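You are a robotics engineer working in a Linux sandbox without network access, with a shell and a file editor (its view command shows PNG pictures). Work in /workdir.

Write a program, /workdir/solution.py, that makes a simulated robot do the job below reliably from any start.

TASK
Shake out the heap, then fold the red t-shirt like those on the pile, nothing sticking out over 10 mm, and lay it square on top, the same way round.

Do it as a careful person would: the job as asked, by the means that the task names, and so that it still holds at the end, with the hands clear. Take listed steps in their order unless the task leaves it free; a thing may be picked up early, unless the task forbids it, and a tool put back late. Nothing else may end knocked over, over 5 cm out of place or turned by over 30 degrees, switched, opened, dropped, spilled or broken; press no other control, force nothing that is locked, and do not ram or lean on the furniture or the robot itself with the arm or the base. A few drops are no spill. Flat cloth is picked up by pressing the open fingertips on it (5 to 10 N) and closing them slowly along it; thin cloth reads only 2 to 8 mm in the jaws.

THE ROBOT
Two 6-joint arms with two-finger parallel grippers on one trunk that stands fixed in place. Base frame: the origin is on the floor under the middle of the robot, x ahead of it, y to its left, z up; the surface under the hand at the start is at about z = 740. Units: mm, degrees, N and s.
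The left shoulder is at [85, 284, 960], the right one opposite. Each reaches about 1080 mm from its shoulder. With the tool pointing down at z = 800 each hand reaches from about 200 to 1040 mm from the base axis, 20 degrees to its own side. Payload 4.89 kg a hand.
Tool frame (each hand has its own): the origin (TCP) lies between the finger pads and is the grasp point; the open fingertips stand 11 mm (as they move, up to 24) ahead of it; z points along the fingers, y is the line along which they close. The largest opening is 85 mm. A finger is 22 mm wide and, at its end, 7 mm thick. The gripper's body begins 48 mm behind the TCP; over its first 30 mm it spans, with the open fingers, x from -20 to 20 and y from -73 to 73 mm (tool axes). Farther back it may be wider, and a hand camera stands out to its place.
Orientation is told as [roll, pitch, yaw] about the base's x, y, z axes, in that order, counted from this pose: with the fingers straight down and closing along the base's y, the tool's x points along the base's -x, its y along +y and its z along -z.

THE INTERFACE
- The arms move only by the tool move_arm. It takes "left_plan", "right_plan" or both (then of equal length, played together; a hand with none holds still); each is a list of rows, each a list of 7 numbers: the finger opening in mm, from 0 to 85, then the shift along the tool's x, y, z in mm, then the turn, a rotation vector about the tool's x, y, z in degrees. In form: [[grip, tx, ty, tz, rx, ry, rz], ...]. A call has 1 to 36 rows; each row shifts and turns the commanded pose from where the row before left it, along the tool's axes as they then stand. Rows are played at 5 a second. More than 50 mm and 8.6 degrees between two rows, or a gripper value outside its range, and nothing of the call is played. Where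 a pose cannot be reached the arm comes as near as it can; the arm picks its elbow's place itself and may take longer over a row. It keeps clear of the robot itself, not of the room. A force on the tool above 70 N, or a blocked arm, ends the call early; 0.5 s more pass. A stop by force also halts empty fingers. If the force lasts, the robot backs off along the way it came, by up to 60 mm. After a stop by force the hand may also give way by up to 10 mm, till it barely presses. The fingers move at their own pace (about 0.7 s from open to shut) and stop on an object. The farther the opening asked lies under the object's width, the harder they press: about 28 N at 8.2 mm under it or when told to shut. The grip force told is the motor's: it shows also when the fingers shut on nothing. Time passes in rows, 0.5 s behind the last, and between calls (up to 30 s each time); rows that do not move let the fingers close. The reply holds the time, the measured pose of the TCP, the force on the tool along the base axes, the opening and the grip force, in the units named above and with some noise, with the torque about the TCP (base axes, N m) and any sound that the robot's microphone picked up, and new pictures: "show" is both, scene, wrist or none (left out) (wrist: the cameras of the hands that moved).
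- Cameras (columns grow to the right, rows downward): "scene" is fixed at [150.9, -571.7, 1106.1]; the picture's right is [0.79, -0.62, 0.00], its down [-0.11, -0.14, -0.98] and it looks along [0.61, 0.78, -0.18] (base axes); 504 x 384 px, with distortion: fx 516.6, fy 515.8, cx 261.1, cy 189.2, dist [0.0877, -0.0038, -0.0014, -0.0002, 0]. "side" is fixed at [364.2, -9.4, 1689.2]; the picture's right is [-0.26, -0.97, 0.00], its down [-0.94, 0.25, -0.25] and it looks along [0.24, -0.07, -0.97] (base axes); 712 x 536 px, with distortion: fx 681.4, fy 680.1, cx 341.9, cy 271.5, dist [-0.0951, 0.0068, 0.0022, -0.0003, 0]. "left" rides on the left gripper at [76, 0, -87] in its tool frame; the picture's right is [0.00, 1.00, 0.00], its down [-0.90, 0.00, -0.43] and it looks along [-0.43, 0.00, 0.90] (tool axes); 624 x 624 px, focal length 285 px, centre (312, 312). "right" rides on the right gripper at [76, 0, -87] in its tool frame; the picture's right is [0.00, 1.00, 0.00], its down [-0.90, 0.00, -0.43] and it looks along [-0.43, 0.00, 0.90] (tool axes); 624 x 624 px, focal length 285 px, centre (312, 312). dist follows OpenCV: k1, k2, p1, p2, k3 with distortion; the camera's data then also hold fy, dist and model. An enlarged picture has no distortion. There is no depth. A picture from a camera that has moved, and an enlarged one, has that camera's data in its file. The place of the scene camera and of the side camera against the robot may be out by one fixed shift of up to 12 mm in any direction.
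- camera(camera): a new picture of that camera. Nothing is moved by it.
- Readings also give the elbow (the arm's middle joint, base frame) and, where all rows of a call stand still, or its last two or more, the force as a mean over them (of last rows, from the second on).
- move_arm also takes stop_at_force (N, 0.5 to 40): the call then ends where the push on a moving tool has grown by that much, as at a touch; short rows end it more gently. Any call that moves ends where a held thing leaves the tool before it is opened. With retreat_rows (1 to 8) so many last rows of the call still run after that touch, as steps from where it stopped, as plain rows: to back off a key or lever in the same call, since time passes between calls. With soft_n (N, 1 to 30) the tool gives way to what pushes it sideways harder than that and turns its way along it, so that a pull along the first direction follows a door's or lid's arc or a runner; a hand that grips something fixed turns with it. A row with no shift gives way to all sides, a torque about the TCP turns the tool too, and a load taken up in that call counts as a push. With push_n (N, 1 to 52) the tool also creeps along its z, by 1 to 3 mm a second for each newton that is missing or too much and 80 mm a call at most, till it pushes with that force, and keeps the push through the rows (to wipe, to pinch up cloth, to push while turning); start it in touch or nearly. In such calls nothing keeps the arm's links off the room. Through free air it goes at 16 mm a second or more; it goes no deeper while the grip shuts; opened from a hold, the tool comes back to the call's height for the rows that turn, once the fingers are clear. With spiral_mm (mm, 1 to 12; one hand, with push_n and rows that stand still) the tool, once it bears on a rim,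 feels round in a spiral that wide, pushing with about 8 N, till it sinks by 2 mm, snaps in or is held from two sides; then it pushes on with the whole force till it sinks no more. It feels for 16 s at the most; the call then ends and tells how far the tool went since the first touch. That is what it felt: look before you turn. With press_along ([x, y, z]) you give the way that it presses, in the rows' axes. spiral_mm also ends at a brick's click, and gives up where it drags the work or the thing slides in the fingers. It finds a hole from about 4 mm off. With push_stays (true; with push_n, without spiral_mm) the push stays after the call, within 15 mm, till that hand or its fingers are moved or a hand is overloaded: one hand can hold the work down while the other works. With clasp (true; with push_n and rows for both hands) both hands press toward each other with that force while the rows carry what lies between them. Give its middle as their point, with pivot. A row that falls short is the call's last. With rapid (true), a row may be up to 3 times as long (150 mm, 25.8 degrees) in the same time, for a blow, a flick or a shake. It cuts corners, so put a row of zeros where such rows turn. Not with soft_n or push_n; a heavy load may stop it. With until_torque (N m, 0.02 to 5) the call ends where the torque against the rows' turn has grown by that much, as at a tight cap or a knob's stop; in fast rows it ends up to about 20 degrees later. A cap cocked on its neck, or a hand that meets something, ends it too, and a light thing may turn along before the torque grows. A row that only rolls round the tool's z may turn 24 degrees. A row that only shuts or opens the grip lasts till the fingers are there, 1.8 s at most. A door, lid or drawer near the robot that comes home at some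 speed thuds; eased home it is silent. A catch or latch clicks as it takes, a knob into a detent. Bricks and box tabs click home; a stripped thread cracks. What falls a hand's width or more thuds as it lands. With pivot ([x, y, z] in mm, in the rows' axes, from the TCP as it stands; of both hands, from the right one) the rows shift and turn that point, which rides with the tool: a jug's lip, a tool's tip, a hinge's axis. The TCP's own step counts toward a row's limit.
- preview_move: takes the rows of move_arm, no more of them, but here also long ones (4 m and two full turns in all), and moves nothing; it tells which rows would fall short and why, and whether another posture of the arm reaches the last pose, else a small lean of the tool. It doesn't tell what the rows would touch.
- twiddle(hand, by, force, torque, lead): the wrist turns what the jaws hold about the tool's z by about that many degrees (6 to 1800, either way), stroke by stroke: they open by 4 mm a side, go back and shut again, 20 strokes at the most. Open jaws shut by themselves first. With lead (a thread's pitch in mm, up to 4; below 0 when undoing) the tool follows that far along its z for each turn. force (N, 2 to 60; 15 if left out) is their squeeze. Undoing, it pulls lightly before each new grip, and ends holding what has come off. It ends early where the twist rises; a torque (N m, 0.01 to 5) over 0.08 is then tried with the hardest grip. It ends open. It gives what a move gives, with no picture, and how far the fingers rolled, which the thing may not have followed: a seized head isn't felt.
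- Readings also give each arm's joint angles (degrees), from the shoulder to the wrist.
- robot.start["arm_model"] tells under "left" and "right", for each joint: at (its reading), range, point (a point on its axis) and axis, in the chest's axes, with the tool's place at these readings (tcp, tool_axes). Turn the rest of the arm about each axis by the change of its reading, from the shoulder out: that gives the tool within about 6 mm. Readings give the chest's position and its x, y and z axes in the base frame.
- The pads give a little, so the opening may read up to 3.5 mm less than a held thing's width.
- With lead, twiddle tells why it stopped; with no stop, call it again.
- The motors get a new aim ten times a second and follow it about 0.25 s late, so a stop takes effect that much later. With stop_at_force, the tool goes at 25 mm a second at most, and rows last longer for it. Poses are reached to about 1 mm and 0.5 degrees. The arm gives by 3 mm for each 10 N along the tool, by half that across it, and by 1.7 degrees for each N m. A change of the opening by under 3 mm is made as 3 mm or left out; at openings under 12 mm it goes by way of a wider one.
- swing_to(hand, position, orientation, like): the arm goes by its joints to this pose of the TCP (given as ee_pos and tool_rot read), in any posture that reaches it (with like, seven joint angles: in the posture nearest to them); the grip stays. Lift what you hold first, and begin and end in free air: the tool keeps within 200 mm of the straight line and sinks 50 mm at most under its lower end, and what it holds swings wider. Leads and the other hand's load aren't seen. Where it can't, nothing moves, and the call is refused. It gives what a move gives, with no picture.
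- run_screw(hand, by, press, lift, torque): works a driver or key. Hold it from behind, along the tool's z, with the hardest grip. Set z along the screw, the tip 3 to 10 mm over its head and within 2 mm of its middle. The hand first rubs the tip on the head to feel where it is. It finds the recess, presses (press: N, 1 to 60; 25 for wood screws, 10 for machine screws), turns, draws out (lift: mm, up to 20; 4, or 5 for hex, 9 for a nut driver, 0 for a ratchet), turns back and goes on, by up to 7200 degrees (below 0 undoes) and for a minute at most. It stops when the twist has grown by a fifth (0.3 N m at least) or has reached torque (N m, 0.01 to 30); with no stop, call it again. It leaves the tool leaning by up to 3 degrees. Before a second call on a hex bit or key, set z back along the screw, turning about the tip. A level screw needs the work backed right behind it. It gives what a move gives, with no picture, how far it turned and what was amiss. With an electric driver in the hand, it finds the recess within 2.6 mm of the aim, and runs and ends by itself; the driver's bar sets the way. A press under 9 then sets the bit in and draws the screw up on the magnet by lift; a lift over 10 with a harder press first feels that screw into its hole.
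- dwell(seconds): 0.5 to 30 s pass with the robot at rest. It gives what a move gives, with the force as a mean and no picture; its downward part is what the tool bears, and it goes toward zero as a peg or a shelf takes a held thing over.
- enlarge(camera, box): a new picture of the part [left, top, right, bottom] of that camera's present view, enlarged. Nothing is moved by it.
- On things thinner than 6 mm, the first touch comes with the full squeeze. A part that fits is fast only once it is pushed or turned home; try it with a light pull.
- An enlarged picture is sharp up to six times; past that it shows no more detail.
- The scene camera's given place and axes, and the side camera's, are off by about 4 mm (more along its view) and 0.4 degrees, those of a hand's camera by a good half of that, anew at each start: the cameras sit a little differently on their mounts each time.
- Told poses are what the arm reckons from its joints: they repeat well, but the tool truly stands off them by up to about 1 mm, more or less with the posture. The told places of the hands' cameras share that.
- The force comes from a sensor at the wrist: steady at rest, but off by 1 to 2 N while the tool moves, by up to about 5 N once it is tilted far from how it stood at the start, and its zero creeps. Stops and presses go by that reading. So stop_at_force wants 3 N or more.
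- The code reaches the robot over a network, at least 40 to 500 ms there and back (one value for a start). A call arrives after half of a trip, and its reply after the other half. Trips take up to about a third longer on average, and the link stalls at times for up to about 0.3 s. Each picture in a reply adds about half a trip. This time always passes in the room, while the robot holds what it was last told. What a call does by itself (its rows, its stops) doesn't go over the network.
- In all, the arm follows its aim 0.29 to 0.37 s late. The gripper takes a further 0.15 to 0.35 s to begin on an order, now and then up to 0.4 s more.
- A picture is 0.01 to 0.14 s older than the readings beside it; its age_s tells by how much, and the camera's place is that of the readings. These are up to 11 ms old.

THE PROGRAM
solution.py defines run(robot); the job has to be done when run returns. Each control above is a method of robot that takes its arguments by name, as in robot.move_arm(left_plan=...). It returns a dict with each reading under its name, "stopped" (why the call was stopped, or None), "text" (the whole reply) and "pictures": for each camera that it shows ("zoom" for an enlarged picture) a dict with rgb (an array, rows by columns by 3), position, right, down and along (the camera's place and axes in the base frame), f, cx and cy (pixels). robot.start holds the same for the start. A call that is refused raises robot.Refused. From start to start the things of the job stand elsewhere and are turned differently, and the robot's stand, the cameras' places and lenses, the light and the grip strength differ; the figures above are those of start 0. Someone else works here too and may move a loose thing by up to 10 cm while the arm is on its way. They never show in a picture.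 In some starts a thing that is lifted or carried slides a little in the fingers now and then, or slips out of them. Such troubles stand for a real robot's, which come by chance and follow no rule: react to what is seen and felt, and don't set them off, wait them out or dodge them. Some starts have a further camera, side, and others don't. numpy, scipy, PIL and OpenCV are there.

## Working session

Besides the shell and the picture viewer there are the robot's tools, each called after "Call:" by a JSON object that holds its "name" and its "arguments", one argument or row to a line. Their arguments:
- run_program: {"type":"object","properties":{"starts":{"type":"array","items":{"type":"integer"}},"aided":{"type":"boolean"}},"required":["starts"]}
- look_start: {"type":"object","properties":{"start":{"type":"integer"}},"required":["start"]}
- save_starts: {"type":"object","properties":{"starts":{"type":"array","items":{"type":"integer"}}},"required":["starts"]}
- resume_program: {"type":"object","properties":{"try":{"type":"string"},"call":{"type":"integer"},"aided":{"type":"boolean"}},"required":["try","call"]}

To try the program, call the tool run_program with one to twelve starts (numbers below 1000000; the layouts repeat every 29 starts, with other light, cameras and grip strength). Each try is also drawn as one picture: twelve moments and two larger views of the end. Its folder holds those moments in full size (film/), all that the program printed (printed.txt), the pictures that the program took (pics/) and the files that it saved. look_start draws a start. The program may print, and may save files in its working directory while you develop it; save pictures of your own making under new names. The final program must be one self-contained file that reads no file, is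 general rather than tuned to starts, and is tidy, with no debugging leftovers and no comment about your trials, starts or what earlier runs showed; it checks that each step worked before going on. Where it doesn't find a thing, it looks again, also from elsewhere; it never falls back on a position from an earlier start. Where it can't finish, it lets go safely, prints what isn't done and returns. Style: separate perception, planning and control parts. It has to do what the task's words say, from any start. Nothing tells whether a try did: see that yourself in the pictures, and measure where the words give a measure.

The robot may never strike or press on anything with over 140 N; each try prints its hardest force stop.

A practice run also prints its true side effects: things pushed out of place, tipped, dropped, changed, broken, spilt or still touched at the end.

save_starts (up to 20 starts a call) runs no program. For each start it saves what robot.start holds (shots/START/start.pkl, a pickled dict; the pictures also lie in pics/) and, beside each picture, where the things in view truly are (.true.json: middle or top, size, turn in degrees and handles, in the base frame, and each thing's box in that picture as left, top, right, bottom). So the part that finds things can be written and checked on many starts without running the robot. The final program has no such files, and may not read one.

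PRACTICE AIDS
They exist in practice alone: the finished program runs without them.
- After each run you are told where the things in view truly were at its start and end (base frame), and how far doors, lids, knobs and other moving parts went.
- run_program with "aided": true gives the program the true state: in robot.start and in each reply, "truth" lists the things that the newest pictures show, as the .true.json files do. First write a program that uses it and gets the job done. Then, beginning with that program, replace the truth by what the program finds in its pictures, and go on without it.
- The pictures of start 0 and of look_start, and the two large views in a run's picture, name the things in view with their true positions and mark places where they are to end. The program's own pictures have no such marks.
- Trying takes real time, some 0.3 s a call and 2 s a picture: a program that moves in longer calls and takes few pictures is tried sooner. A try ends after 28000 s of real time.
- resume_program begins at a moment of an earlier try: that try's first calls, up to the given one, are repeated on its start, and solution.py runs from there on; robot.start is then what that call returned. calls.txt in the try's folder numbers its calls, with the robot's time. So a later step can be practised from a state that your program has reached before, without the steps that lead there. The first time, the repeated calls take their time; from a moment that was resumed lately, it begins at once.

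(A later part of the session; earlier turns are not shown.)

View /tmp/s1.png

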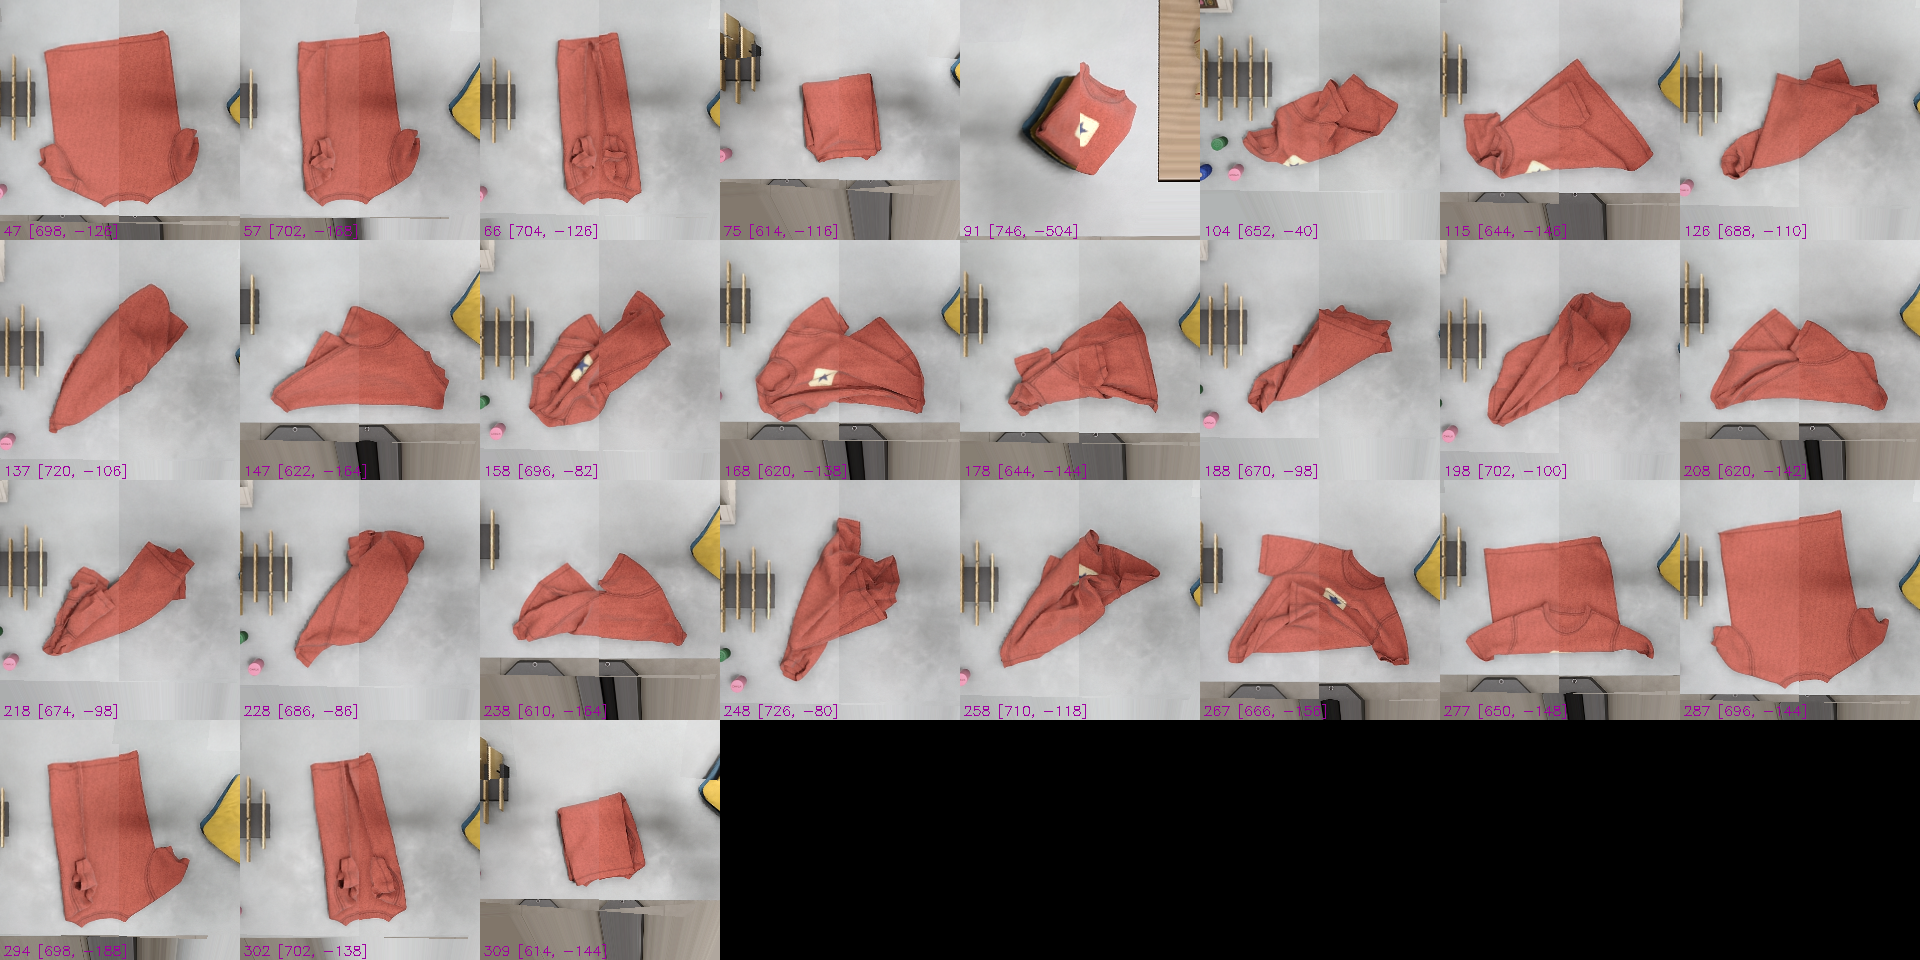

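View /tmp/s2.png

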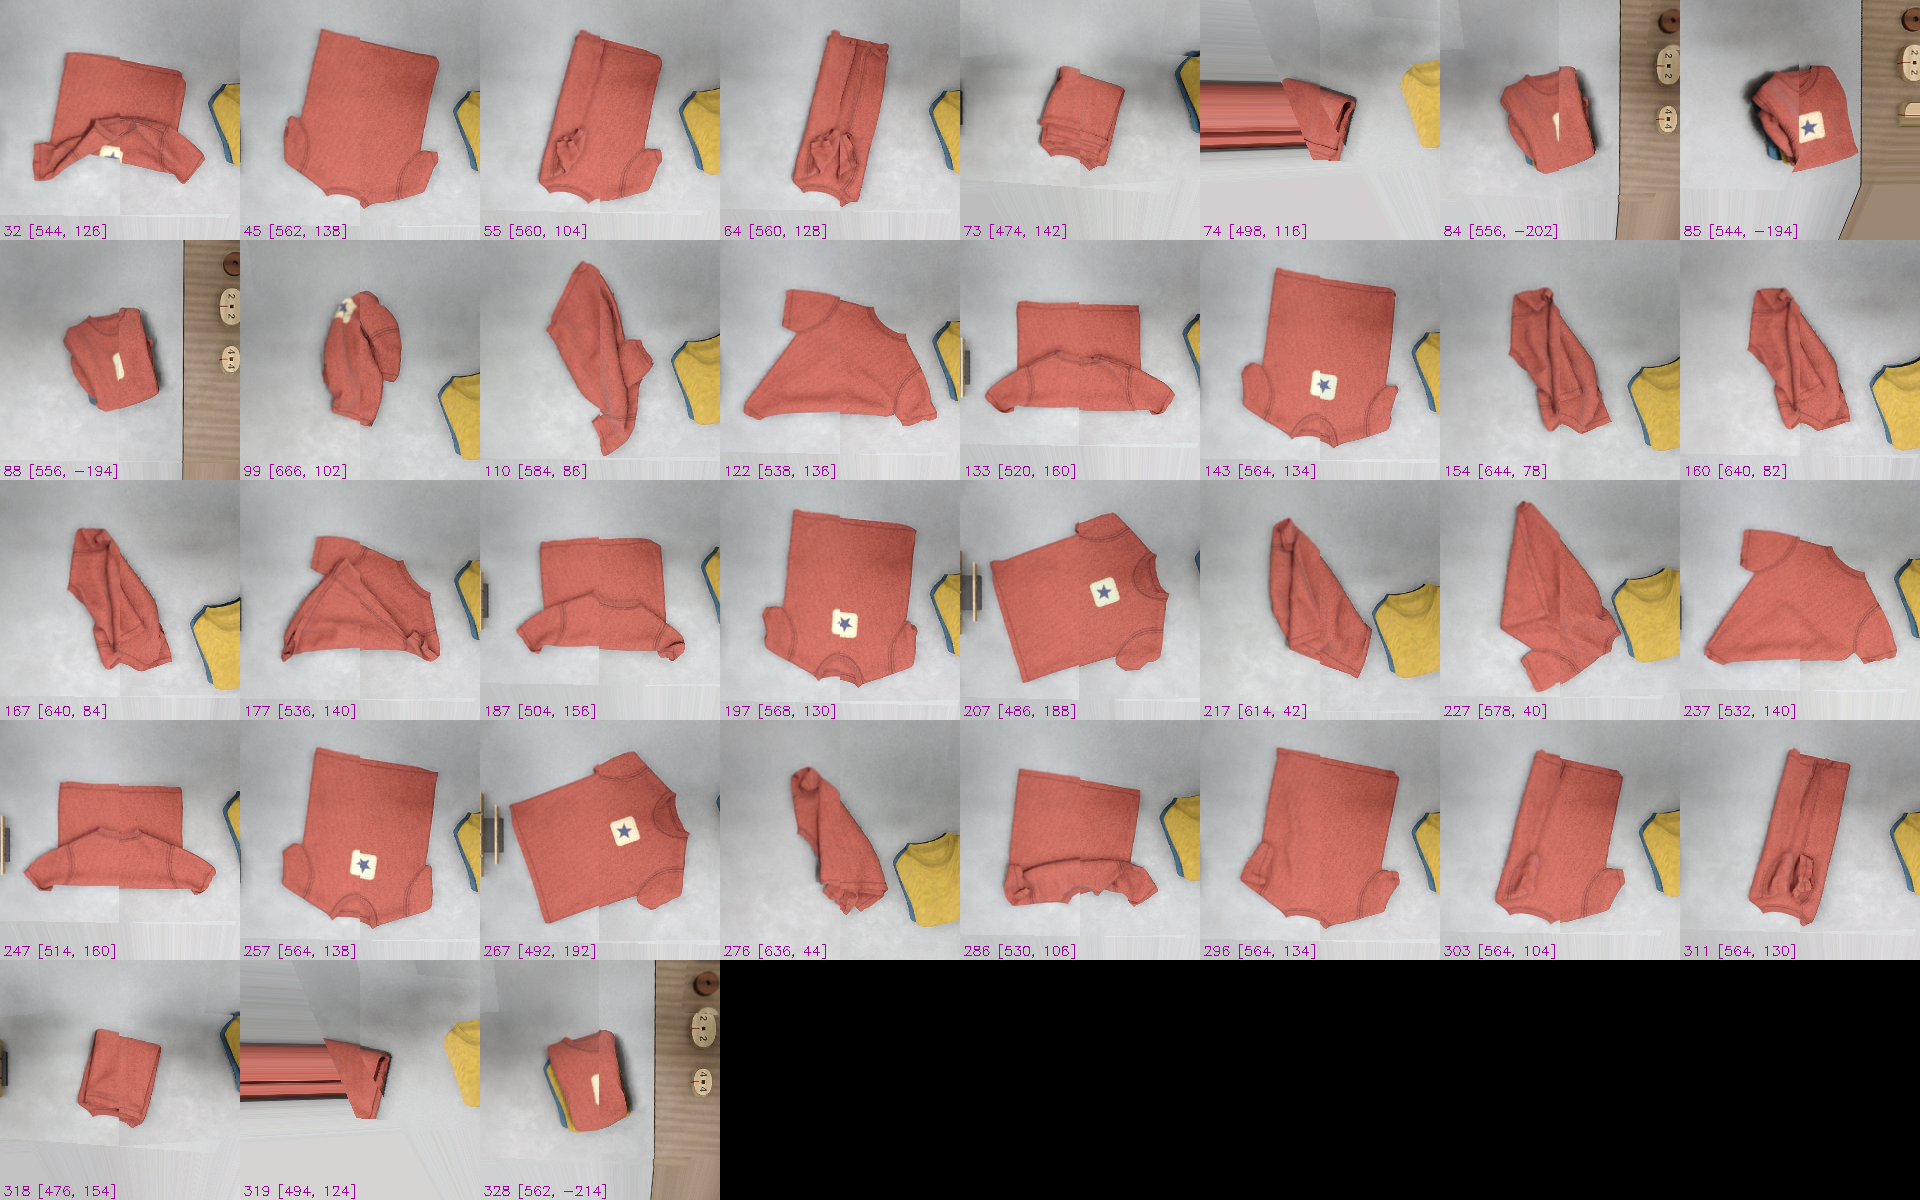

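```bash
cd /workdir; cat src/[a-z]_*.py | cmp - solution.py && echo same; cmp solution.py dev/solution_041.py && echo same041; wc solution.py src/*.py; ls; grep -n -i -E "truth|open\(|imwrite|debug|start [0-9]" solution.py | head
```

```text
same
same041
  1610   9185  76117 solution.py
   223   1112   8740 src/a_geometry.py
   531   3097  26419 src/b_perception.py
   478   3196  24057 src/c_planning.py
   161    902   8213 src/d_control.py
   217    878   8688 src/e_task.py
  3220  18370 152234 total
dev
pics
runs
shots
solution.py
src
start0
```

Call:
{"name": "run_program", "arguments": {
  "starts": [232,236,238,241,242,244,246,248,250,251,252,255],
  "aided": false
}}

```text
start 232: the program ran to its end; ended at 1353 s after 456 calls; force stops 0; side effects: none; picture: runs/042_start232/film.png
truly, at the start (base frame, mm): patched red t-shirt middle [722.0, 109.0, 763.0], its own corners (two of the hem, then the upper outer ends) [[643.0, 63.0, 742.0], [728.0, 29.0, 755.0], [802.0, 42.0, 751.0], [658.0, 195.0, 741.0]], the middle of its top edge [835.0, 109.0, 755.0], 24% lying open; folded yellow t-shirt middle [618.0, -203.0, 770.0], turned -73.0 degrees; folded blue t-shirt middle [621.0, -193.0, 750.0], turned -76.0 degrees; short divider middle [545.0, 383.0, 757.0], turned -180.0 degrees; long divider middle [545.0, 418.0, 757.0], turned -180.0 degrees; short divider middle [545.0, 453.0, 757.0], turned -180.0 degrees; divider holder middle [545.0, 453.0, 746.0], turned -90.0 degrees; long divider middle [545.0, 488.0, 757.0], turned -180.0 degrees; short divider middle [545.0, 523.0, 757.0], turned -180.0 degrees; green button tube middle [398.0, 487.0, 762.0], turned -90.0 degrees; pink chalk shaker middle [332.0, 450.0, 760.0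], turned -90.0 degrees; number four slice middle [605.0, -500.0, 749.0], turned -180.0 degrees; blue darning wool middle [332.0, 525.0, 761.0], turned -90.0 degrees; number two slice middle [725.0, -501.0, 749.0], turned -180.0 degrees; leaflet middle [799.0, 675.0, 873.0], turned -90.0 degrees
truly, at the end (base frame, mm): patched red t-shirt middle [613.0, -208.0, 795.0], its own corners (two of the hem, then the upper outer ends) [[686.0, -137.0, 786.0], [694.0, -230.0, 787.0], [666.0, -250.0, 796.0], [653.0, -160.0, 798.0]], the middle of its top edge [712.0, -188.0, 782.0], 28% lying open; short divider middle [545.0, 383.0, 757.0], turned -180.0 degrees; long divider middle [545.0, 418.0, 757.0], turned -180.0 degrees; short divider middle [545.0, 453.0, 757.0], turned -180.0 degrees; green button tube middle [398.0, 487.0, 762.0], turned -90.0 degrees; long divider middle [545.0, 488.0, 757.0], turned -180.0 degrees; divider holder middle [545.0, 453.0, 746.0], turned -90.0 degrees; short divider middle [545.0, 523.0, 757.0], turned -180.0 degrees; pink chalk shaker middle [332.0, 450.0, 760.0], turned -90.0 degrees; number four slice middle [605.0, -500.0, 749.0], turned -180.0 degrees; blue darning wool middle [332.0, 525.0, 761.0], turned -90.0 degrees; folded yellow t-shirt middle [618.0, -203.0, 770.0], turned -73.0 degrees
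Starting over: a side isn't folded straight.
Starting over: a side isn't folded straight.
The shirt lies folded on the pile.

start 236: the program ran to its end; ended at 334 s after 111 calls; force stops 0; side effects: none; picture: runs/042_start236/film.png
truly, at the start (base frame, mm): patched red t-shirt middle [653.0, 1.0, 763.0], its own corners (two of the hem, then the upper outer ends) [[562.0, 13.0, 742.0], [608.0, -66.0, 755.0], [675.0, -101.0, 751.0], [654.0, 109.0, 741.0]], the middle of its top edge [742.0, -67.0, 755.0], 24% lying open; folded yellow t-shirt middle [565.0, -255.0, 770.0], turned -126.0 degrees; folded blue t-shirt middle [566.0, -251.0, 750.0], turned -128.0 degrees; short divider middle [495.0, 283.0, 757.0], turned -180.0 degrees; long divider middle [495.0, 318.0, 757.0], turned -180.0 degrees; short divider middle [495.0, 353.0, 757.0], turned -180.0 degrees; long divider middle [495.0, 388.0, 757.0], turned -180.0 degrees; divider holder middle [495.0, 353.0, 746.0], turned -90.0 degrees; short divider middle [495.0, 423.0, 757.0], turned -180.0 degrees; number two slice middle [675.0, -601.0, 749.0], turned -180.0 degrees; number four slice middle [555.0, -600.0, 749.0], turned -180.0 degrees; leaflet middle [749.0, 575.0, 873.0], turned -90.0 degrees; green button tube middle [348.0, 387.0, 762.0], turned -90.0 degrees; hem plate middle [778.0, -610.0, 744.0], turned 90.0 degrees
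truly, at the end (base frame, mm): patched red t-shirt middle [566.0, -254.0, 795.0], its own corners (two of the hem, then the upper outer ends) [[653.0, -270.0, 786.0], [594.0, -329.0, 793.0], [560.0, -309.0, 794.0], [601.0, -248.0, 790.0]], the middle of its top edge [650.0, -310.0, 779.0], 28% lying open; long divider middle [495.0, 388.0, 757.0], turned -180.0 degrees; short divider middle [495.0, 423.0, 757.0], turned -180.0 degrees; short divider middle [495.0, 353.0, 757.0], turned -180.0 degrees; long divider middle [495.0, 318.0, 757.0], turned -180.0 degrees; divider holder middle [495.0, 353.0, 746.0], turned -90.0 degrees; green button tube middle [348.0, 387.0, 762.0], turned -90.0 degrees; short divider middle [495.0, 283.0, 757.0], turned -180.0 degrees; folded yellow t-shirt middle [565.0, -255.0, 770.0], turned -126.0 degrees; blue darning wool middle [282.0, 425.0, 761.0], turned -90.0 degrees; folded blue t-shirt middle [566.0, -251.0, 750.0], turned -128.0 degrees; pink chalk shaker middle [282.0, 350.0, 760.0], turned -90.0 degrees
The shirt lies folded on the pile.

start 238: the program ran to its end; ended at 828 s after 262 calls; force stops 1, the hardest at 84 N; side effects: none; picture: runs/042_start238/film.png
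truly, at the start (base frame, mm): patched red t-shirt middle [777.0, -67.0, 763.0], its own corners (two of the hem, then the upper outer ends) [[686.0, -69.0, 742.0], [744.0, -140.0, 755.0], [815.0, -164.0, 751.0], [763.0, 39.0, 741.0]], the middle of its top edge [876.0, -121.0, 755.0], 24% lying open; short divider middle [645.0, 283.0, 757.0], turned -180.0 degrees; long divider middle [645.0, 318.0, 757.0], turned -180.0 degrees; pink chalk shaker middle [432.0, 350.0, 760.0], turned -90.0 degrees; short divider middle [645.0, 353.0, 757.0], turned -180.0 degrees; green button tube middle [498.0, 387.0, 762.0], turned -90.0 degrees; divider holder middle [645.0, 353.0, 746.0], turned -90.0 degrees; long divider middle [645.0, 388.0, 757.0], turned -180.0 degrees; folded yellow t-shirt middle [699.0, -337.0, 770.0], turned -102.0 degrees; folded blue t-shirt middle [703.0, -333.0, 750.0], turned -104.0 degrees; blue darning wool middle [432.0, 425.0, 761.0], turned -90.0 degrees; short divider middle [645.0, 423.0, 757.0], turned -180.0 degrees
truly, at the end (base frame, mm): patched red t-shirt middle [697.0, -338.0, 796.0], its own corners (two of the hem, then the upper outer ends) [[757.0, -329.0, 808.0], [765.0, -392.0, 795.0], [702.0, -354.0, 789.0], [738.0, -298.0, 791.0]], the middle of its top edge [784.0, -363.0, 786.0], 26% lying open; green button tube middle [498.0, 387.0, 762.0], turned -90.0 degrees; blue darning wool middle [432.0, 425.0, 761.0], turned -90.0 degrees; pink chalk shaker middle [432.0, 350.0, 760.0], turned -90.0 degrees; long divider middle [645.0, 388.0, 757.0], turned -180.0 degrees; short divider middle [645.0, 423.0, 757.0], turned -180.0 degrees; short divider middle [645.0, 353.0, 757.0], turned -180.0 degrees; long divider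 middle [645.0, 318.0, 757.0], turned -180.0 degrees; divider holder middle [645.0, 353.0, 746.0], turned -90.0 degrees; short divider middle [645.0, 283.0, 757.0], turned -180.0 degrees; folded yellow t-shirt middle [695.0, -336.0, 770.0], turned -101.0 degrees
The shirt lies folded on the pile.

start 241: the program ran to its end; ended at 186 s after 63 calls; force stops 0; side effects: none; picture: runs/042_start241/film.png
truly, at the start (base frame, mm): patched red t-shirt middle [677.0, 174.0, 763.0], its own corners (two of the hem, then the upper outer ends) [[599.0, 127.0, 742.0], [685.0, 94.0, 755.0], [758.0, 109.0, 751.0], [612.0, 259.0, 741.0]], the middle of its top edge [790.0, 177.0, 755.0], 24% lying open; short divider middle [545.0, 483.0, 757.0], turned -180.0 degrees; long divider middle [545.0, 518.0, 757.0], turned -180.0 degrees; short divider middle [545.0, 553.0, 757.0], turned -180.0 degrees; divider holder middle [545.0, 553.0, 746.0], turned -90.0 degrees; long divider middle [545.0, 588.0, 757.0], turned -180.0 degrees; short divider middle [545.0, 623.0, 757.0], turned -180.0 degrees; folded yellow t-shirt middle [617.0, -132.0, 770.0], turned -73.0 degrees; green button tube middle [398.0, 588.0, 762.0], turned -90.0 degrees; folded blue t-shirt middle [621.0, -122.0, 750.0], turned -76.0 degrees; pink chalk shaker middle [332.0, 550.0, 760.0], turned -90.0 degrees; blue darning wool middle [332.0, 625.0, 761.0], turned -90.0 degrees; number four slice middle [605.0, -399.0, 749.0], turned -180.0 degrees
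truly, at the end (base frame, mm): patched red t-shirt middle [618.0, -138.0, 795.0], its own corners (two of the hem, then the upper outer ends) [[686.0, -89.0, 789.0], [709.0, -169.0, 791.0], [688.0, -167.0, 800.0], [644.0, -81.0, 791.0]], the middle of its top edge [707.0, -102.0, 782.0], 27% lying open; short divider middle [545.0, 483.0, 757.0], turned -180.0 degrees; long divider middle [545.0, 518.0, 757.0], turned -180.0 degrees; number four slice middle [605.0, -399.0, 749.0], turned -180.0 degrees; short divider middle [545.0, 553.0, 757.0], turned -180.0 degrees; number three slice middle [605.0, -486.0, 749.0], turned -180.0 degrees; divider holder middle [545.0, 553.0, 746.0], turned -90.0 degrees; green button tube middle [398.0, 588.0, 762.0], turned -90.0 degrees; long divider middle [545.0, 588.0, 757.0], turned -180.0 degrees; pink chalk shaker middle [332.0, 550.0, 760.0], turned -90.0 degrees
The shirt lies folded on the pile.

start 242: the program ran to its end; ended at 1276 s after 412 calls; force stops 0; side effects: none; picture: runs/042_start242/film.png
truly, at the start (base frame, mm): patched red t-shirt middle [609.0, -108.0, 763.0], its own corners (two of the hem, then the upper outer ends) [[520.0, -91.0, 742.0], [561.0, -173.0, 755.0], [625.0, -209.0, 751.0], [618.0, -1.0, 741.0]], the middle of its top edge [694.0, -182.0, 755.0], 24% lying open; short divider middle [495.0, 233.0, 757.0], turned -180.0 degrees; folded yellow t-shirt middle [714.0, -298.0, 770.0], turned -88.0 degrees; long divider middle [495.0, 268.0, 757.0], turned -180.0 degrees; short divider middle [495.0, 303.0, 757.0], turned -180.0 degrees; folded blue t-shirt middle [720.0, -292.0, 750.0], turned -91.0 degrees; divider holder middle [495.0, 303.0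, 746.0], turned -90.0 degrees; long divider middle [495.0, 338.0, 757.0], turned -180.0 degrees; short divider middle [495.0, 373.0, 757.0], turned -180.0 degrees; green button tube middle [348.0, 338.0, 762.0], turned -90.0 degrees; pink chalk shaker middle [282.0, 300.0, 760.0], turned -90.0 degrees
truly, at the end (base frame, mm): patched red t-shirt middle [473.0, -28.0, 747.0], its own corners (two of the hem, then the upper outer ends) [[366.0, -249.0, 743.0], [545.0, -47.0, 747.0], [355.0, 158.0, 750.0], [654.0, -134.0, 749.0]], the middle of its top edge [566.0, 89.0, 742.0], 66% lying open; short divider middle [495.0, 373.0, 757.0], turned -180.0 degrees; long divider middle [495.0, 338.0, 757.0], turned -180.0 degrees; short divider middle [495.0, 303.0, 757.0], turned -180.0 degrees; long divider middle [495.0, 268.0, 757.0], turned -180.0 degrees; green button tube middle [348.0, 338.0, 762.0], turned -90.0 degrees; divider holder middle [495.0, 303.0, 746.0], turned -90.0 degrees; short divider middle [495.0, 233.0, 757.0], turned -180.0 degrees; blue darning wool middle [282.0, 375.0, 761.0], turned -90.0 degrees; leaflet middle [748.0, 525.0, 873.0], turned -90.0 degrees; pink chalk shaker middle [282.0, 300.0, 760.0], turned -90.0 degrees
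Not done: the shirt isn't shaken out: it doesn't come to lie flat.

start 244: the program ran to its end; ended at 213 s after 62 calls; force stops 0; side effects: none; picture: runs/042_start244/film.png
truly, at the start (base frame, mm): patched red t-shirt middle [606.0, -90.0, 763.0], its own corners (two of the hem, then the upper outer ends) [[521.0, -122.0, 742.0], [599.0, -170.0, 755.0], [674.0, -169.0, 751.0], [556.0, 5.0, 741.0]], the middle of its top edge [717.0, -108.0, 755.0], 24% lying open; folded yellow t-shirt middle [602.0, -345.0, 770.0], turned -61.0 degrees; folded blue t-shirt middle [603.0, -338.0, 750.0], turned -63.0 degrees; short divider middle [495.0, 233.0, 757.0], turned -180.0 degrees; long divider middle [495.0, 268.0, 757.0], turned -180.0 degrees; short divider middle [495.0, 303.0, 757.0], turned -180.0 degrees; divider holder middle [495.0, 303.0, 746.0], turned -90.0 degrees; long divider middle [495.0, 338.0, 757.0], turned -180.0 degrees; short divider middle [495.0, 373.0, 757.0], turned -180.0 degrees; green button tube middle [348.0, 338.0, 762.0], turned -90.0 degrees; pink chalk shaker middle [282.0, 300.0, 760.0], turned -90.0 degrees; blue darning wool middle [282.0, 375.0, 761.0], turned -90.0 degrees; number two slice middle [675.0, -651.0, 749.0], turned -180.0 degrees; number four slice middle [555.0, -649.0, 749.0], turned -180.0 degrees
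truly, at the end (base frame, mm): patched red t-shirt middle [595.0, -349.0, 796.0], its own corners (two of the hem, then the upper outer ends) [[654.0, -295.0, 786.0], [650.0, -360.0, 789.0], [640.0, -361.0, 797.0], [614.0, -302.0, 797.0]], the middle of its top edge [687.0, -302.0, 782.0], 29% lying open; short divider middle [495.0, 373.0, 757.0], turned -180.0 degrees; long divider middle [495.0, 338.0, 757.0], turned -180.0 degrees; folded yellow t-shirt middle [600.0, -346.0, 770.0], turned -60.0 degrees; short divider middle [495.0, 303.0, 757.0], turned -180.0 degrees; long divider middle [495.0, 268.0, 757.0], turned -180.0 degrees; green button tube middle [348.0, 338.0, 762.0], turned -90.0 degrees; divider holder middle [495.0, 303.0, 746.0], turned -90.0 degrees; folded blue t-shirt middle [601.0, -339.0, 750.0], turned -63.0 degrees; short divider middle [495.0, 233.0, 757.0], turned -180.0 degrees; leaflet middle [748.0, 525.0, 873.0], turned -90.0 degrees; pink chalk shaker middle [282.0, 300.0, 760.0], turned -90.0 degrees
The shirt lies folded on the pile.

start 246: the program ran to its end; ended at 191 s after 63 calls; force stops 0; side effects: none; picture: runs/042_start246/film.png
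truly, at the start (base frame, mm): patched red t-shirt middle [634.0, -43.0, 763.0], its own corners (two of the hem, then the upper outer ends) [[559.0, -95.0, 742.0], [646.0, -123.0, 755.0], [718.0, -104.0, 751.0], [564.0, 38.0, 741.0]], the middle of its top edge [746.0, -35.0, 755.0], 24% lying open; short divider middle [495.0, 233.0, 757.0], turned -180.0 degrees; long divider middle [495.0, 268.0, 757.0], turned -180.0 degrees; folded yellow t-shirt middle [754.0, -336.0, 770.0], turned -61.0 degrees; short divider middle [495.0, 303.0, 757.0], turned -180.0 degrees; divider holder middle [495.0, 303.0, 746.0], turned -90.0 degrees; folded blue t-shirt middle [755.0, -329.0, 750.0], turned -63.0 degrees; long divider middle [495.0, 338.0, 757.0], turned -180.0 degrees; short divider middle [495.0, 373.0, 757.0], turned -180.0 degrees; leaflet middle [749.0, 525.0, 873.0], turned -90.0 degrees; green button tube middle [348.0, 337.0, 762.0], turned -90.0 degrees
truly, at the end (base frame, mm): patched red t-shirt middle [750.0, -337.0, 796.0], its own corners (two of the hem, then the upper outer ends) [[795.0, -286.0, 791.0], [844.0, -329.0, 788.0], [815.0, -344.0, 800.0], [756.0, -286.0, 801.0]], the middle of its top edge [838.0, -291.0, 782.0], 27% lying open; short divider middle [495.0, 373.0, 757.0], turned -180.0 degrees; long divider middle [495.0, 338.0, 757.0], turned -180.0 degrees; short divider middle [495.0, 303.0, 757.0], turned -180.0 degrees; long divider middle [495.0, 268.0, 757.0], turned -180.0 degrees; green button tube middle [348.0, 337.0, 762.0], turned -90.0 degrees; divider holder middle [495.0, 303.0, 746.0], turned -90.0 degrees; short divider middle [495.0, 233.0, 757.0], turned -180.0 degrees; blue darning wool middle [282.0,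 375.0, 761.0], turned -90.0 degrees; leaflet middle [749.0, 525.0, 873.0], turned -90.0 degrees; pink chalk shaker middle [282.0, 300.0, 760.0], turned -90.0 degrees
The shirt lies folded on the pile.

start 248: the program ran to its end; ended at 761 s after 259 calls; force stops 0; side effects: none; picture: runs/042_start248/film.png
truly, at the start (base frame, mm): patched red t-shirt middle [789.0, -52.0, 763.0], its own corners (two of the hem, then the upper outer ends) [[713.0, -103.0, 742.0], [800.0, -132.0, 755.0], [873.0, -114.0, 751.0], [719.0, 30.0, 741.0]], the middle of its top edge [901.0, -44.0, 755.0], 24% lying open; pink chalk shaker middle [482.0, 300.0, 760.0], turned -90.0 degrees; green button tube middle [548.0, 338.0, 762.0], turned -90.0 degrees; folded yellow t-shirt middle [709.0, -271.0, 770.0], turned -91.0 degrees; short divider middle [695.0, 233.0, 757.0], turned -180.0 degrees; blue darning wool middle [482.0, 375.0, 761.0], turned -90.0 degrees; long divider middle [695.0, 268.0, 757.0], turned -180.0 degrees; folded blue t-shirt middle [715.0, -266.0, 750.0], turned -93.0 degrees; short divider middle [695.0, 303.0, 757.0], turned -180.0 degrees; divider holder middle [695.0, 303.0, 746.0], turned -90.0 degrees; long divider middle [695.0, 338.0, 757.0], turned -180.0 degrees; short divider middle [695.0, 373.0, 757.0], turned -180.0 degrees
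truly, at the end (base frame, mm): patched red t-shirt middle [707.0, -269.0, 796.0], its own corners (two of the hem, then the upper outer ends) [[792.0, -231.0, 786.0], [764.0, -301.0, 790.0], [743.0, -329.0, 798.0], [750.0, -227.0, 806.0]], the middle of its top edge [807.0, -277.0, 778.0], 27% lying open; blue darning wool middle [482.0, 375.0, 761.0], turned -90.0 degrees; green button tube middle [548.0, 338.0, 762.0], turned -90.0 degrees; pink chalk shaker middle [482.0, 300.0, 760.0], turned -90.0 degrees; short divider middle [695.0, 373.0, 757.0], turned -180.0 degrees; long divider middle [695.0, 338.0, 757.0], turned -180.0 degrees
The shirt lies folded on the pile.

start 250: the program ran to its end; ended at 250 s after 90 calls; force stops 0; side effects: none; picture: runs/042_start250/film.png
truly, at the start (base frame, mm): patched red t-shirt middle [600.0, -18.0, 763.0], its own corners (two of the hem, then the upper outer ends) [[509.0, -25.0, 742.0], [571.0, -93.0, 755.0], [643.0, -112.0, 751.0], [579.0, 88.0, 741.0]], the middle of its top edge [701.0, -66.0, 755.0], 24% lying open; folded yellow t-shirt middle [684.0, -238.0, 770.0], turned -101.0 degrees; folded blue t-shirt middle [688.0, -234.0, 750.0], turned -104.0 degrees; leaflet middle [749.0, 625.0, 873.0], turned -90.0 degrees; long divider middle [495.0, 368.0, 757.0], turned -180.0 degrees; short divider middle [495.0, 403.0, 757.0], turned -180.0 degrees; short divider middle [495.0, 333.0, 757.0], turned -180.0 degrees; long divider middle [495.0, 438.0, 757.0], turned -180.0 degrees; divider holder middle [495.0, 403.0, 746.0], turned -90.0 degrees; short divider middle [495.0, 473.0, 757.0], turned -180.0 degrees; number two slice middle [675.0, -551.0, 749.0], turned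 -180.0 degrees; number four slice middle [555.0, -550.0, 749.0], turned -180.0 degrees; green button tube middle [348.0, 437.0, 762.0], turned -90.0 degrees
truly, at the end (base frame, mm): patched red t-shirt middle [457.0, 67.0, 747.0], its own corners (two of the hem, then the upper outer ends) [[369.0, -152.0, 761.0], [568.0, 26.0, 749.0], [379.0, 251.0, 766.0], [625.0, -23.0, 749.0]], the middle of its top edge [528.0, 194.0, 742.0], 58% lying open; short divider middle [495.0, 403.0, 757.0], turned -180.0 degrees; long divider middle [495.0, 368.0, 757.0], turned -180.0 degrees; long divider middle [495.0, 438.0, 757.0], turned -180.0 degrees; short divider middle [495.0, 333.0, 757.0], turned -180.0 degrees; short divider middle [495.0, 473.0, 757.0], turned -180.0 degrees; divider holder middle [495.0, 403.0, 746.0], turned -90.0 degrees; green button tube middle [348.0, 437.0, 762.0], turned -90.0 degrees; pink chalk shaker middle [282.0, 400.0, 760.0], turned -90.0 degrees; number four slice middle [555.0, -550.0, 749.0], turned -180.0 degrees; blue darning wool middle [282.0, 475.0, 761.0], turned -90.0 degrees
Starting over: the hands don't get through.
Starting over: the hands don't get through.
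Starting over: the hands don't get through.
Starting over: the hands don't get through.
Starting over: the hands don't get through.
Not done: the shirt isn't shaken out: the hands don't get through.

start 251: the program ran to its end; ended at 560 s after 170 calls; force stops 0; side effects: none; picture: runs/042_start251/film.png
truly, at the start (base frame, mm): patched red t-shirt middle [670.0, 78.0, 763.0], its own corners (two of the hem, then the upper outer ends) [[584.0, 47.0, 742.0], [661.0, -2.0, 755.0], [736.0, -2.0, 751.0], [622.0, 174.0, 741.0]], the middle of its top edge [780.0, 58.0, 755.0], 24% lying open; short divider middle [495.0, 333.0, 757.0], turned -180.0 degrees; long divider middle [495.0, 368.0, 757.0], turned -180.0 degrees; short divider middle [495.0, 403.0, 757.0], turned -180.0 degrees; divider holder middle [495.0, 403.0, 746.0], turned -90.0 degrees; long divider middle [495.0, 438.0, 757.0], turned -180.0 degrees; folded yellow t-shirt middle [729.0, -192.0, 770.0], turned -111.0 degrees; short divider middle [495.0, 473.0, 757.0], turned -180.0 degrees; folded blue t-shirt middle [732.0, -189.0, 750.0], turned -114.0 degrees; green button tube middle [348.0, 437.0, 762.0], turned -90.0 degrees; pink chalk shaker middle [282.0, 400.0, 760.0], turned -90.0 degrees; blue darning wool middle [282.0, 475.0, 761.0], turned -90.0 degrees; number four slice middle [555.0, -550.0, 749.0], turned -180.0 degrees; number two slice middle [675.0, -551.0, 749.0], turned -180.0 degrees; leaflet middle [749.0, 625.0, 873.0], turned -90.0 degrees
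truly, at the end (base frame, mm): patched red t-shirt middle [730.0, -194.0, 793.0], its own corners (two of the hem, then the upper outer ends) [[813.0, -204.0, 789.0], [790.0, -274.0, 790.0], [750.0, -285.0, 793.0], [761.0, -176.0, 790.0]], the middle of its top edge [825.0, -216.0, 780.0], 28% lying open; short divider middle [495.0, 403.0, 757.0], turned -180.0 degrees; long divider middle [495.0, 368.0, 757.0], turned -180.0 degrees; long divider middle [495.0, 438.0, 757.0], turned -180.0 degrees; short divider middle [495.0, 333.0, 757.0], turned -180.0 degrees; short divider middle [495.0, 473.0, 757.0], turned -180.0 degrees; divider holder middle [495.0, 403.0, 746.0], turned -90.0 degrees; green button tube middle [348.0, 437.0, 762.0], turned -90.0 degrees; number four slice middle [555.0, -550.0, 749.0], turned -180.0 degrees; pink chalk shaker middle [282.0, 400.0, 760.0], turned -90.0 degrees; blue darning wool middle [282.0, 475.0, 761.0], turned -90.0 degrees
Starting over: a side isn't folded straight.
The shirt lies folded on the pile.

start 252: the program ran to its end; ended at 427 s after 143 calls; force stops 0; side effects: none; picture: runs/042_start252/film.png
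truly, at the start (base frame, mm): patched red t-shirt middle [703.0, 7.0, 763.0], its own corners (two of the hem, then the upper outer ends) [[630.0, -47.0, 742.0], [718.0, -73.0, 755.0], [790.0, -51.0, 751.0], [630.0, 86.0, 741.0]], the middle of its top edge [815.0, 19.0, 755.0], 24% lying open; short divider middle [545.0, 283.0, 757.0], turned -180.0 degrees; long divider middle [545.0, 318.0, 757.0], turned -180.0 degrees; short divider middle [545.0, 353.0, 757.0], turned -180.0 degrees; divider holder middle [545.0, 353.0, 746.0], turned -90.0 degrees; long divider middle [545.0, 388.0, 757.0], turned -180.0 degrees; green button tube middle [398.0, 387.0, 762.0], turned -90.0 degrees; short divider middle [545.0, 423.0, 757.0], turned -180.0 degrees; pink chalk shaker middle [332.0, 350.0, 760.0], turned -90.0 degrees; folded yellow t-shirt middle [783.0, -251.0, 770.0], turned -87.0 degrees; blue darning wool middle [332.0, 425.0, 761.0], turned -90.0 degrees; folded blue t-shirt middle [789.0, -246.0, 750.0], turned -90.0 degrees; number four slice middle [605.0, -600.0, 749.0], turned -180.0 degrees
truly, at the end (base frame, mm): patched red t-shirt middle [773.0, -257.0, 797.0], its own corners (two of the hem, then the upper outer ends) [[820.0, -239.0, 787.0], [830.0, -297.0, 785.0], [815.0, -292.0, 790.0], [828.0, -220.0, 790.0]], the middle of its top edge [884.0, -262.0, 781.0], 27% lying open; green button tube middle [398.0, 387.0, 762.0], turned -90.0 degrees; long divider middle [545.0, 388.0, 757.0], turned -180.0 degrees; short divider middle [545.0, 423.0, 757.0], turned -180.0 degrees; short divider middle [545.0, 353.0, 757.0], turned -180.0 degrees; long divider middle [545.0, 318.0, 757.0], turned -180.0 degrees; divider holder middle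 [545.0, 353.0, 746.0], turned -90.0 degrees; short divider middle [545.0, 283.0, 757.0], turned -180.0 degrees; blue darning wool middle [332.0, 425.0, 761.0], turned -90.0 degrees; pink chalk shaker middle [332.0, 350.0, 760.0], turned -90.0 degrees
Starting over: it isn't as wide as those on the pile and something sticks out at a side and it lies off the pile's edges.
The shirt lies folded on the pile.

start 255: the program ran to its end; ended at 185 s after 63 calls; force stops 0; side effects: none; picture: runs/042_start255/film.png
truly, at the start (base frame, mm): patched red t-shirt middle [689.0, -12.0, 763.0], its own corners (two of the hem, then the upper outer ends) [[600.0, -33.0, 742.0], [671.0, -91.0, 755.0], [746.0, -100.0, 751.0], [652.0, 89.0, 741.0]], the middle of its top edge [797.0, -45.0, 755.0], 23% lying open; short divider middle [545.0, 333.0, 757.0], turned -180.0 degrees; long divider middle [545.0, 368.0, 757.0], turned -180.0 degrees; short divider middle [545.0, 403.0, 757.0], turned -180.0 degrees; divider holder middle [545.0, 403.0, 746.0], turned -90.0 degrees; long divider middle [545.0, 438.0, 757.0], turned -180.0 degrees; short divider middle [545.0, 473.0, 757.0], turned -180.0 degrees; green button tube middle [398.0, 437.0, 762.0], turned -90.0 degrees; folded yellow t-shirt middle [589.0, -250.0, 770.0], turned -67.0 degrees; folded blue t-shirt middle [591.0, -239.0, 750.0], turned -70.0 degrees; pink chalk shaker middle [332.0, 400.0, 760.0], turned -90.0 degrees; blue darning wool middle [332.0, 475.0, 761.0], turned -90.0 degrees; leaflet middle [799.0, 625.0, 873.0], turned -90.0 degrees
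truly, at the end (base frame, mm): patched red t-shirt middle [590.0, -254.0, 796.0], its own corners (two of the hem, then the upper outer ends) [[651.0, -186.0, 788.0], [689.0, -283.0, 788.0], [651.0, -283.0, 798.0], [606.0, -195.0, 798.0]], the middle of its top edge [678.0, -217.0, 782.0], 28% lying open; short divider middle [545.0, 403.0, 757.0], turned -180.0 degrees; long divider middle [545.0, 368.0, 757.0], turned -180.0 degrees; long divider middle [545.0, 438.0, 757.0], turned -180.0 degrees; short divider middle [545.0, 333.0, 757.0], turned -180.0 degrees; short divider middle [545.0, 473.0, 757.0], turned -180.0 degrees; divider holder middle [545.0, 403.0, 746.0], turned -90.0 degrees; pink chalk shaker middle [332.0, 400.0, 760.0], turned -90.0 degrees; folded yellow t-shirt middle [589.0, -250.0, 770.0], turned -67.0 degrees; folded blue t-shirt middle [591.0, -239.0, 750.0], turned -70.0 degrees; number four slice middle [605.0, -550.0, 749.0], turned -180.0 degrees
The shirt lies folded on the pile.
```

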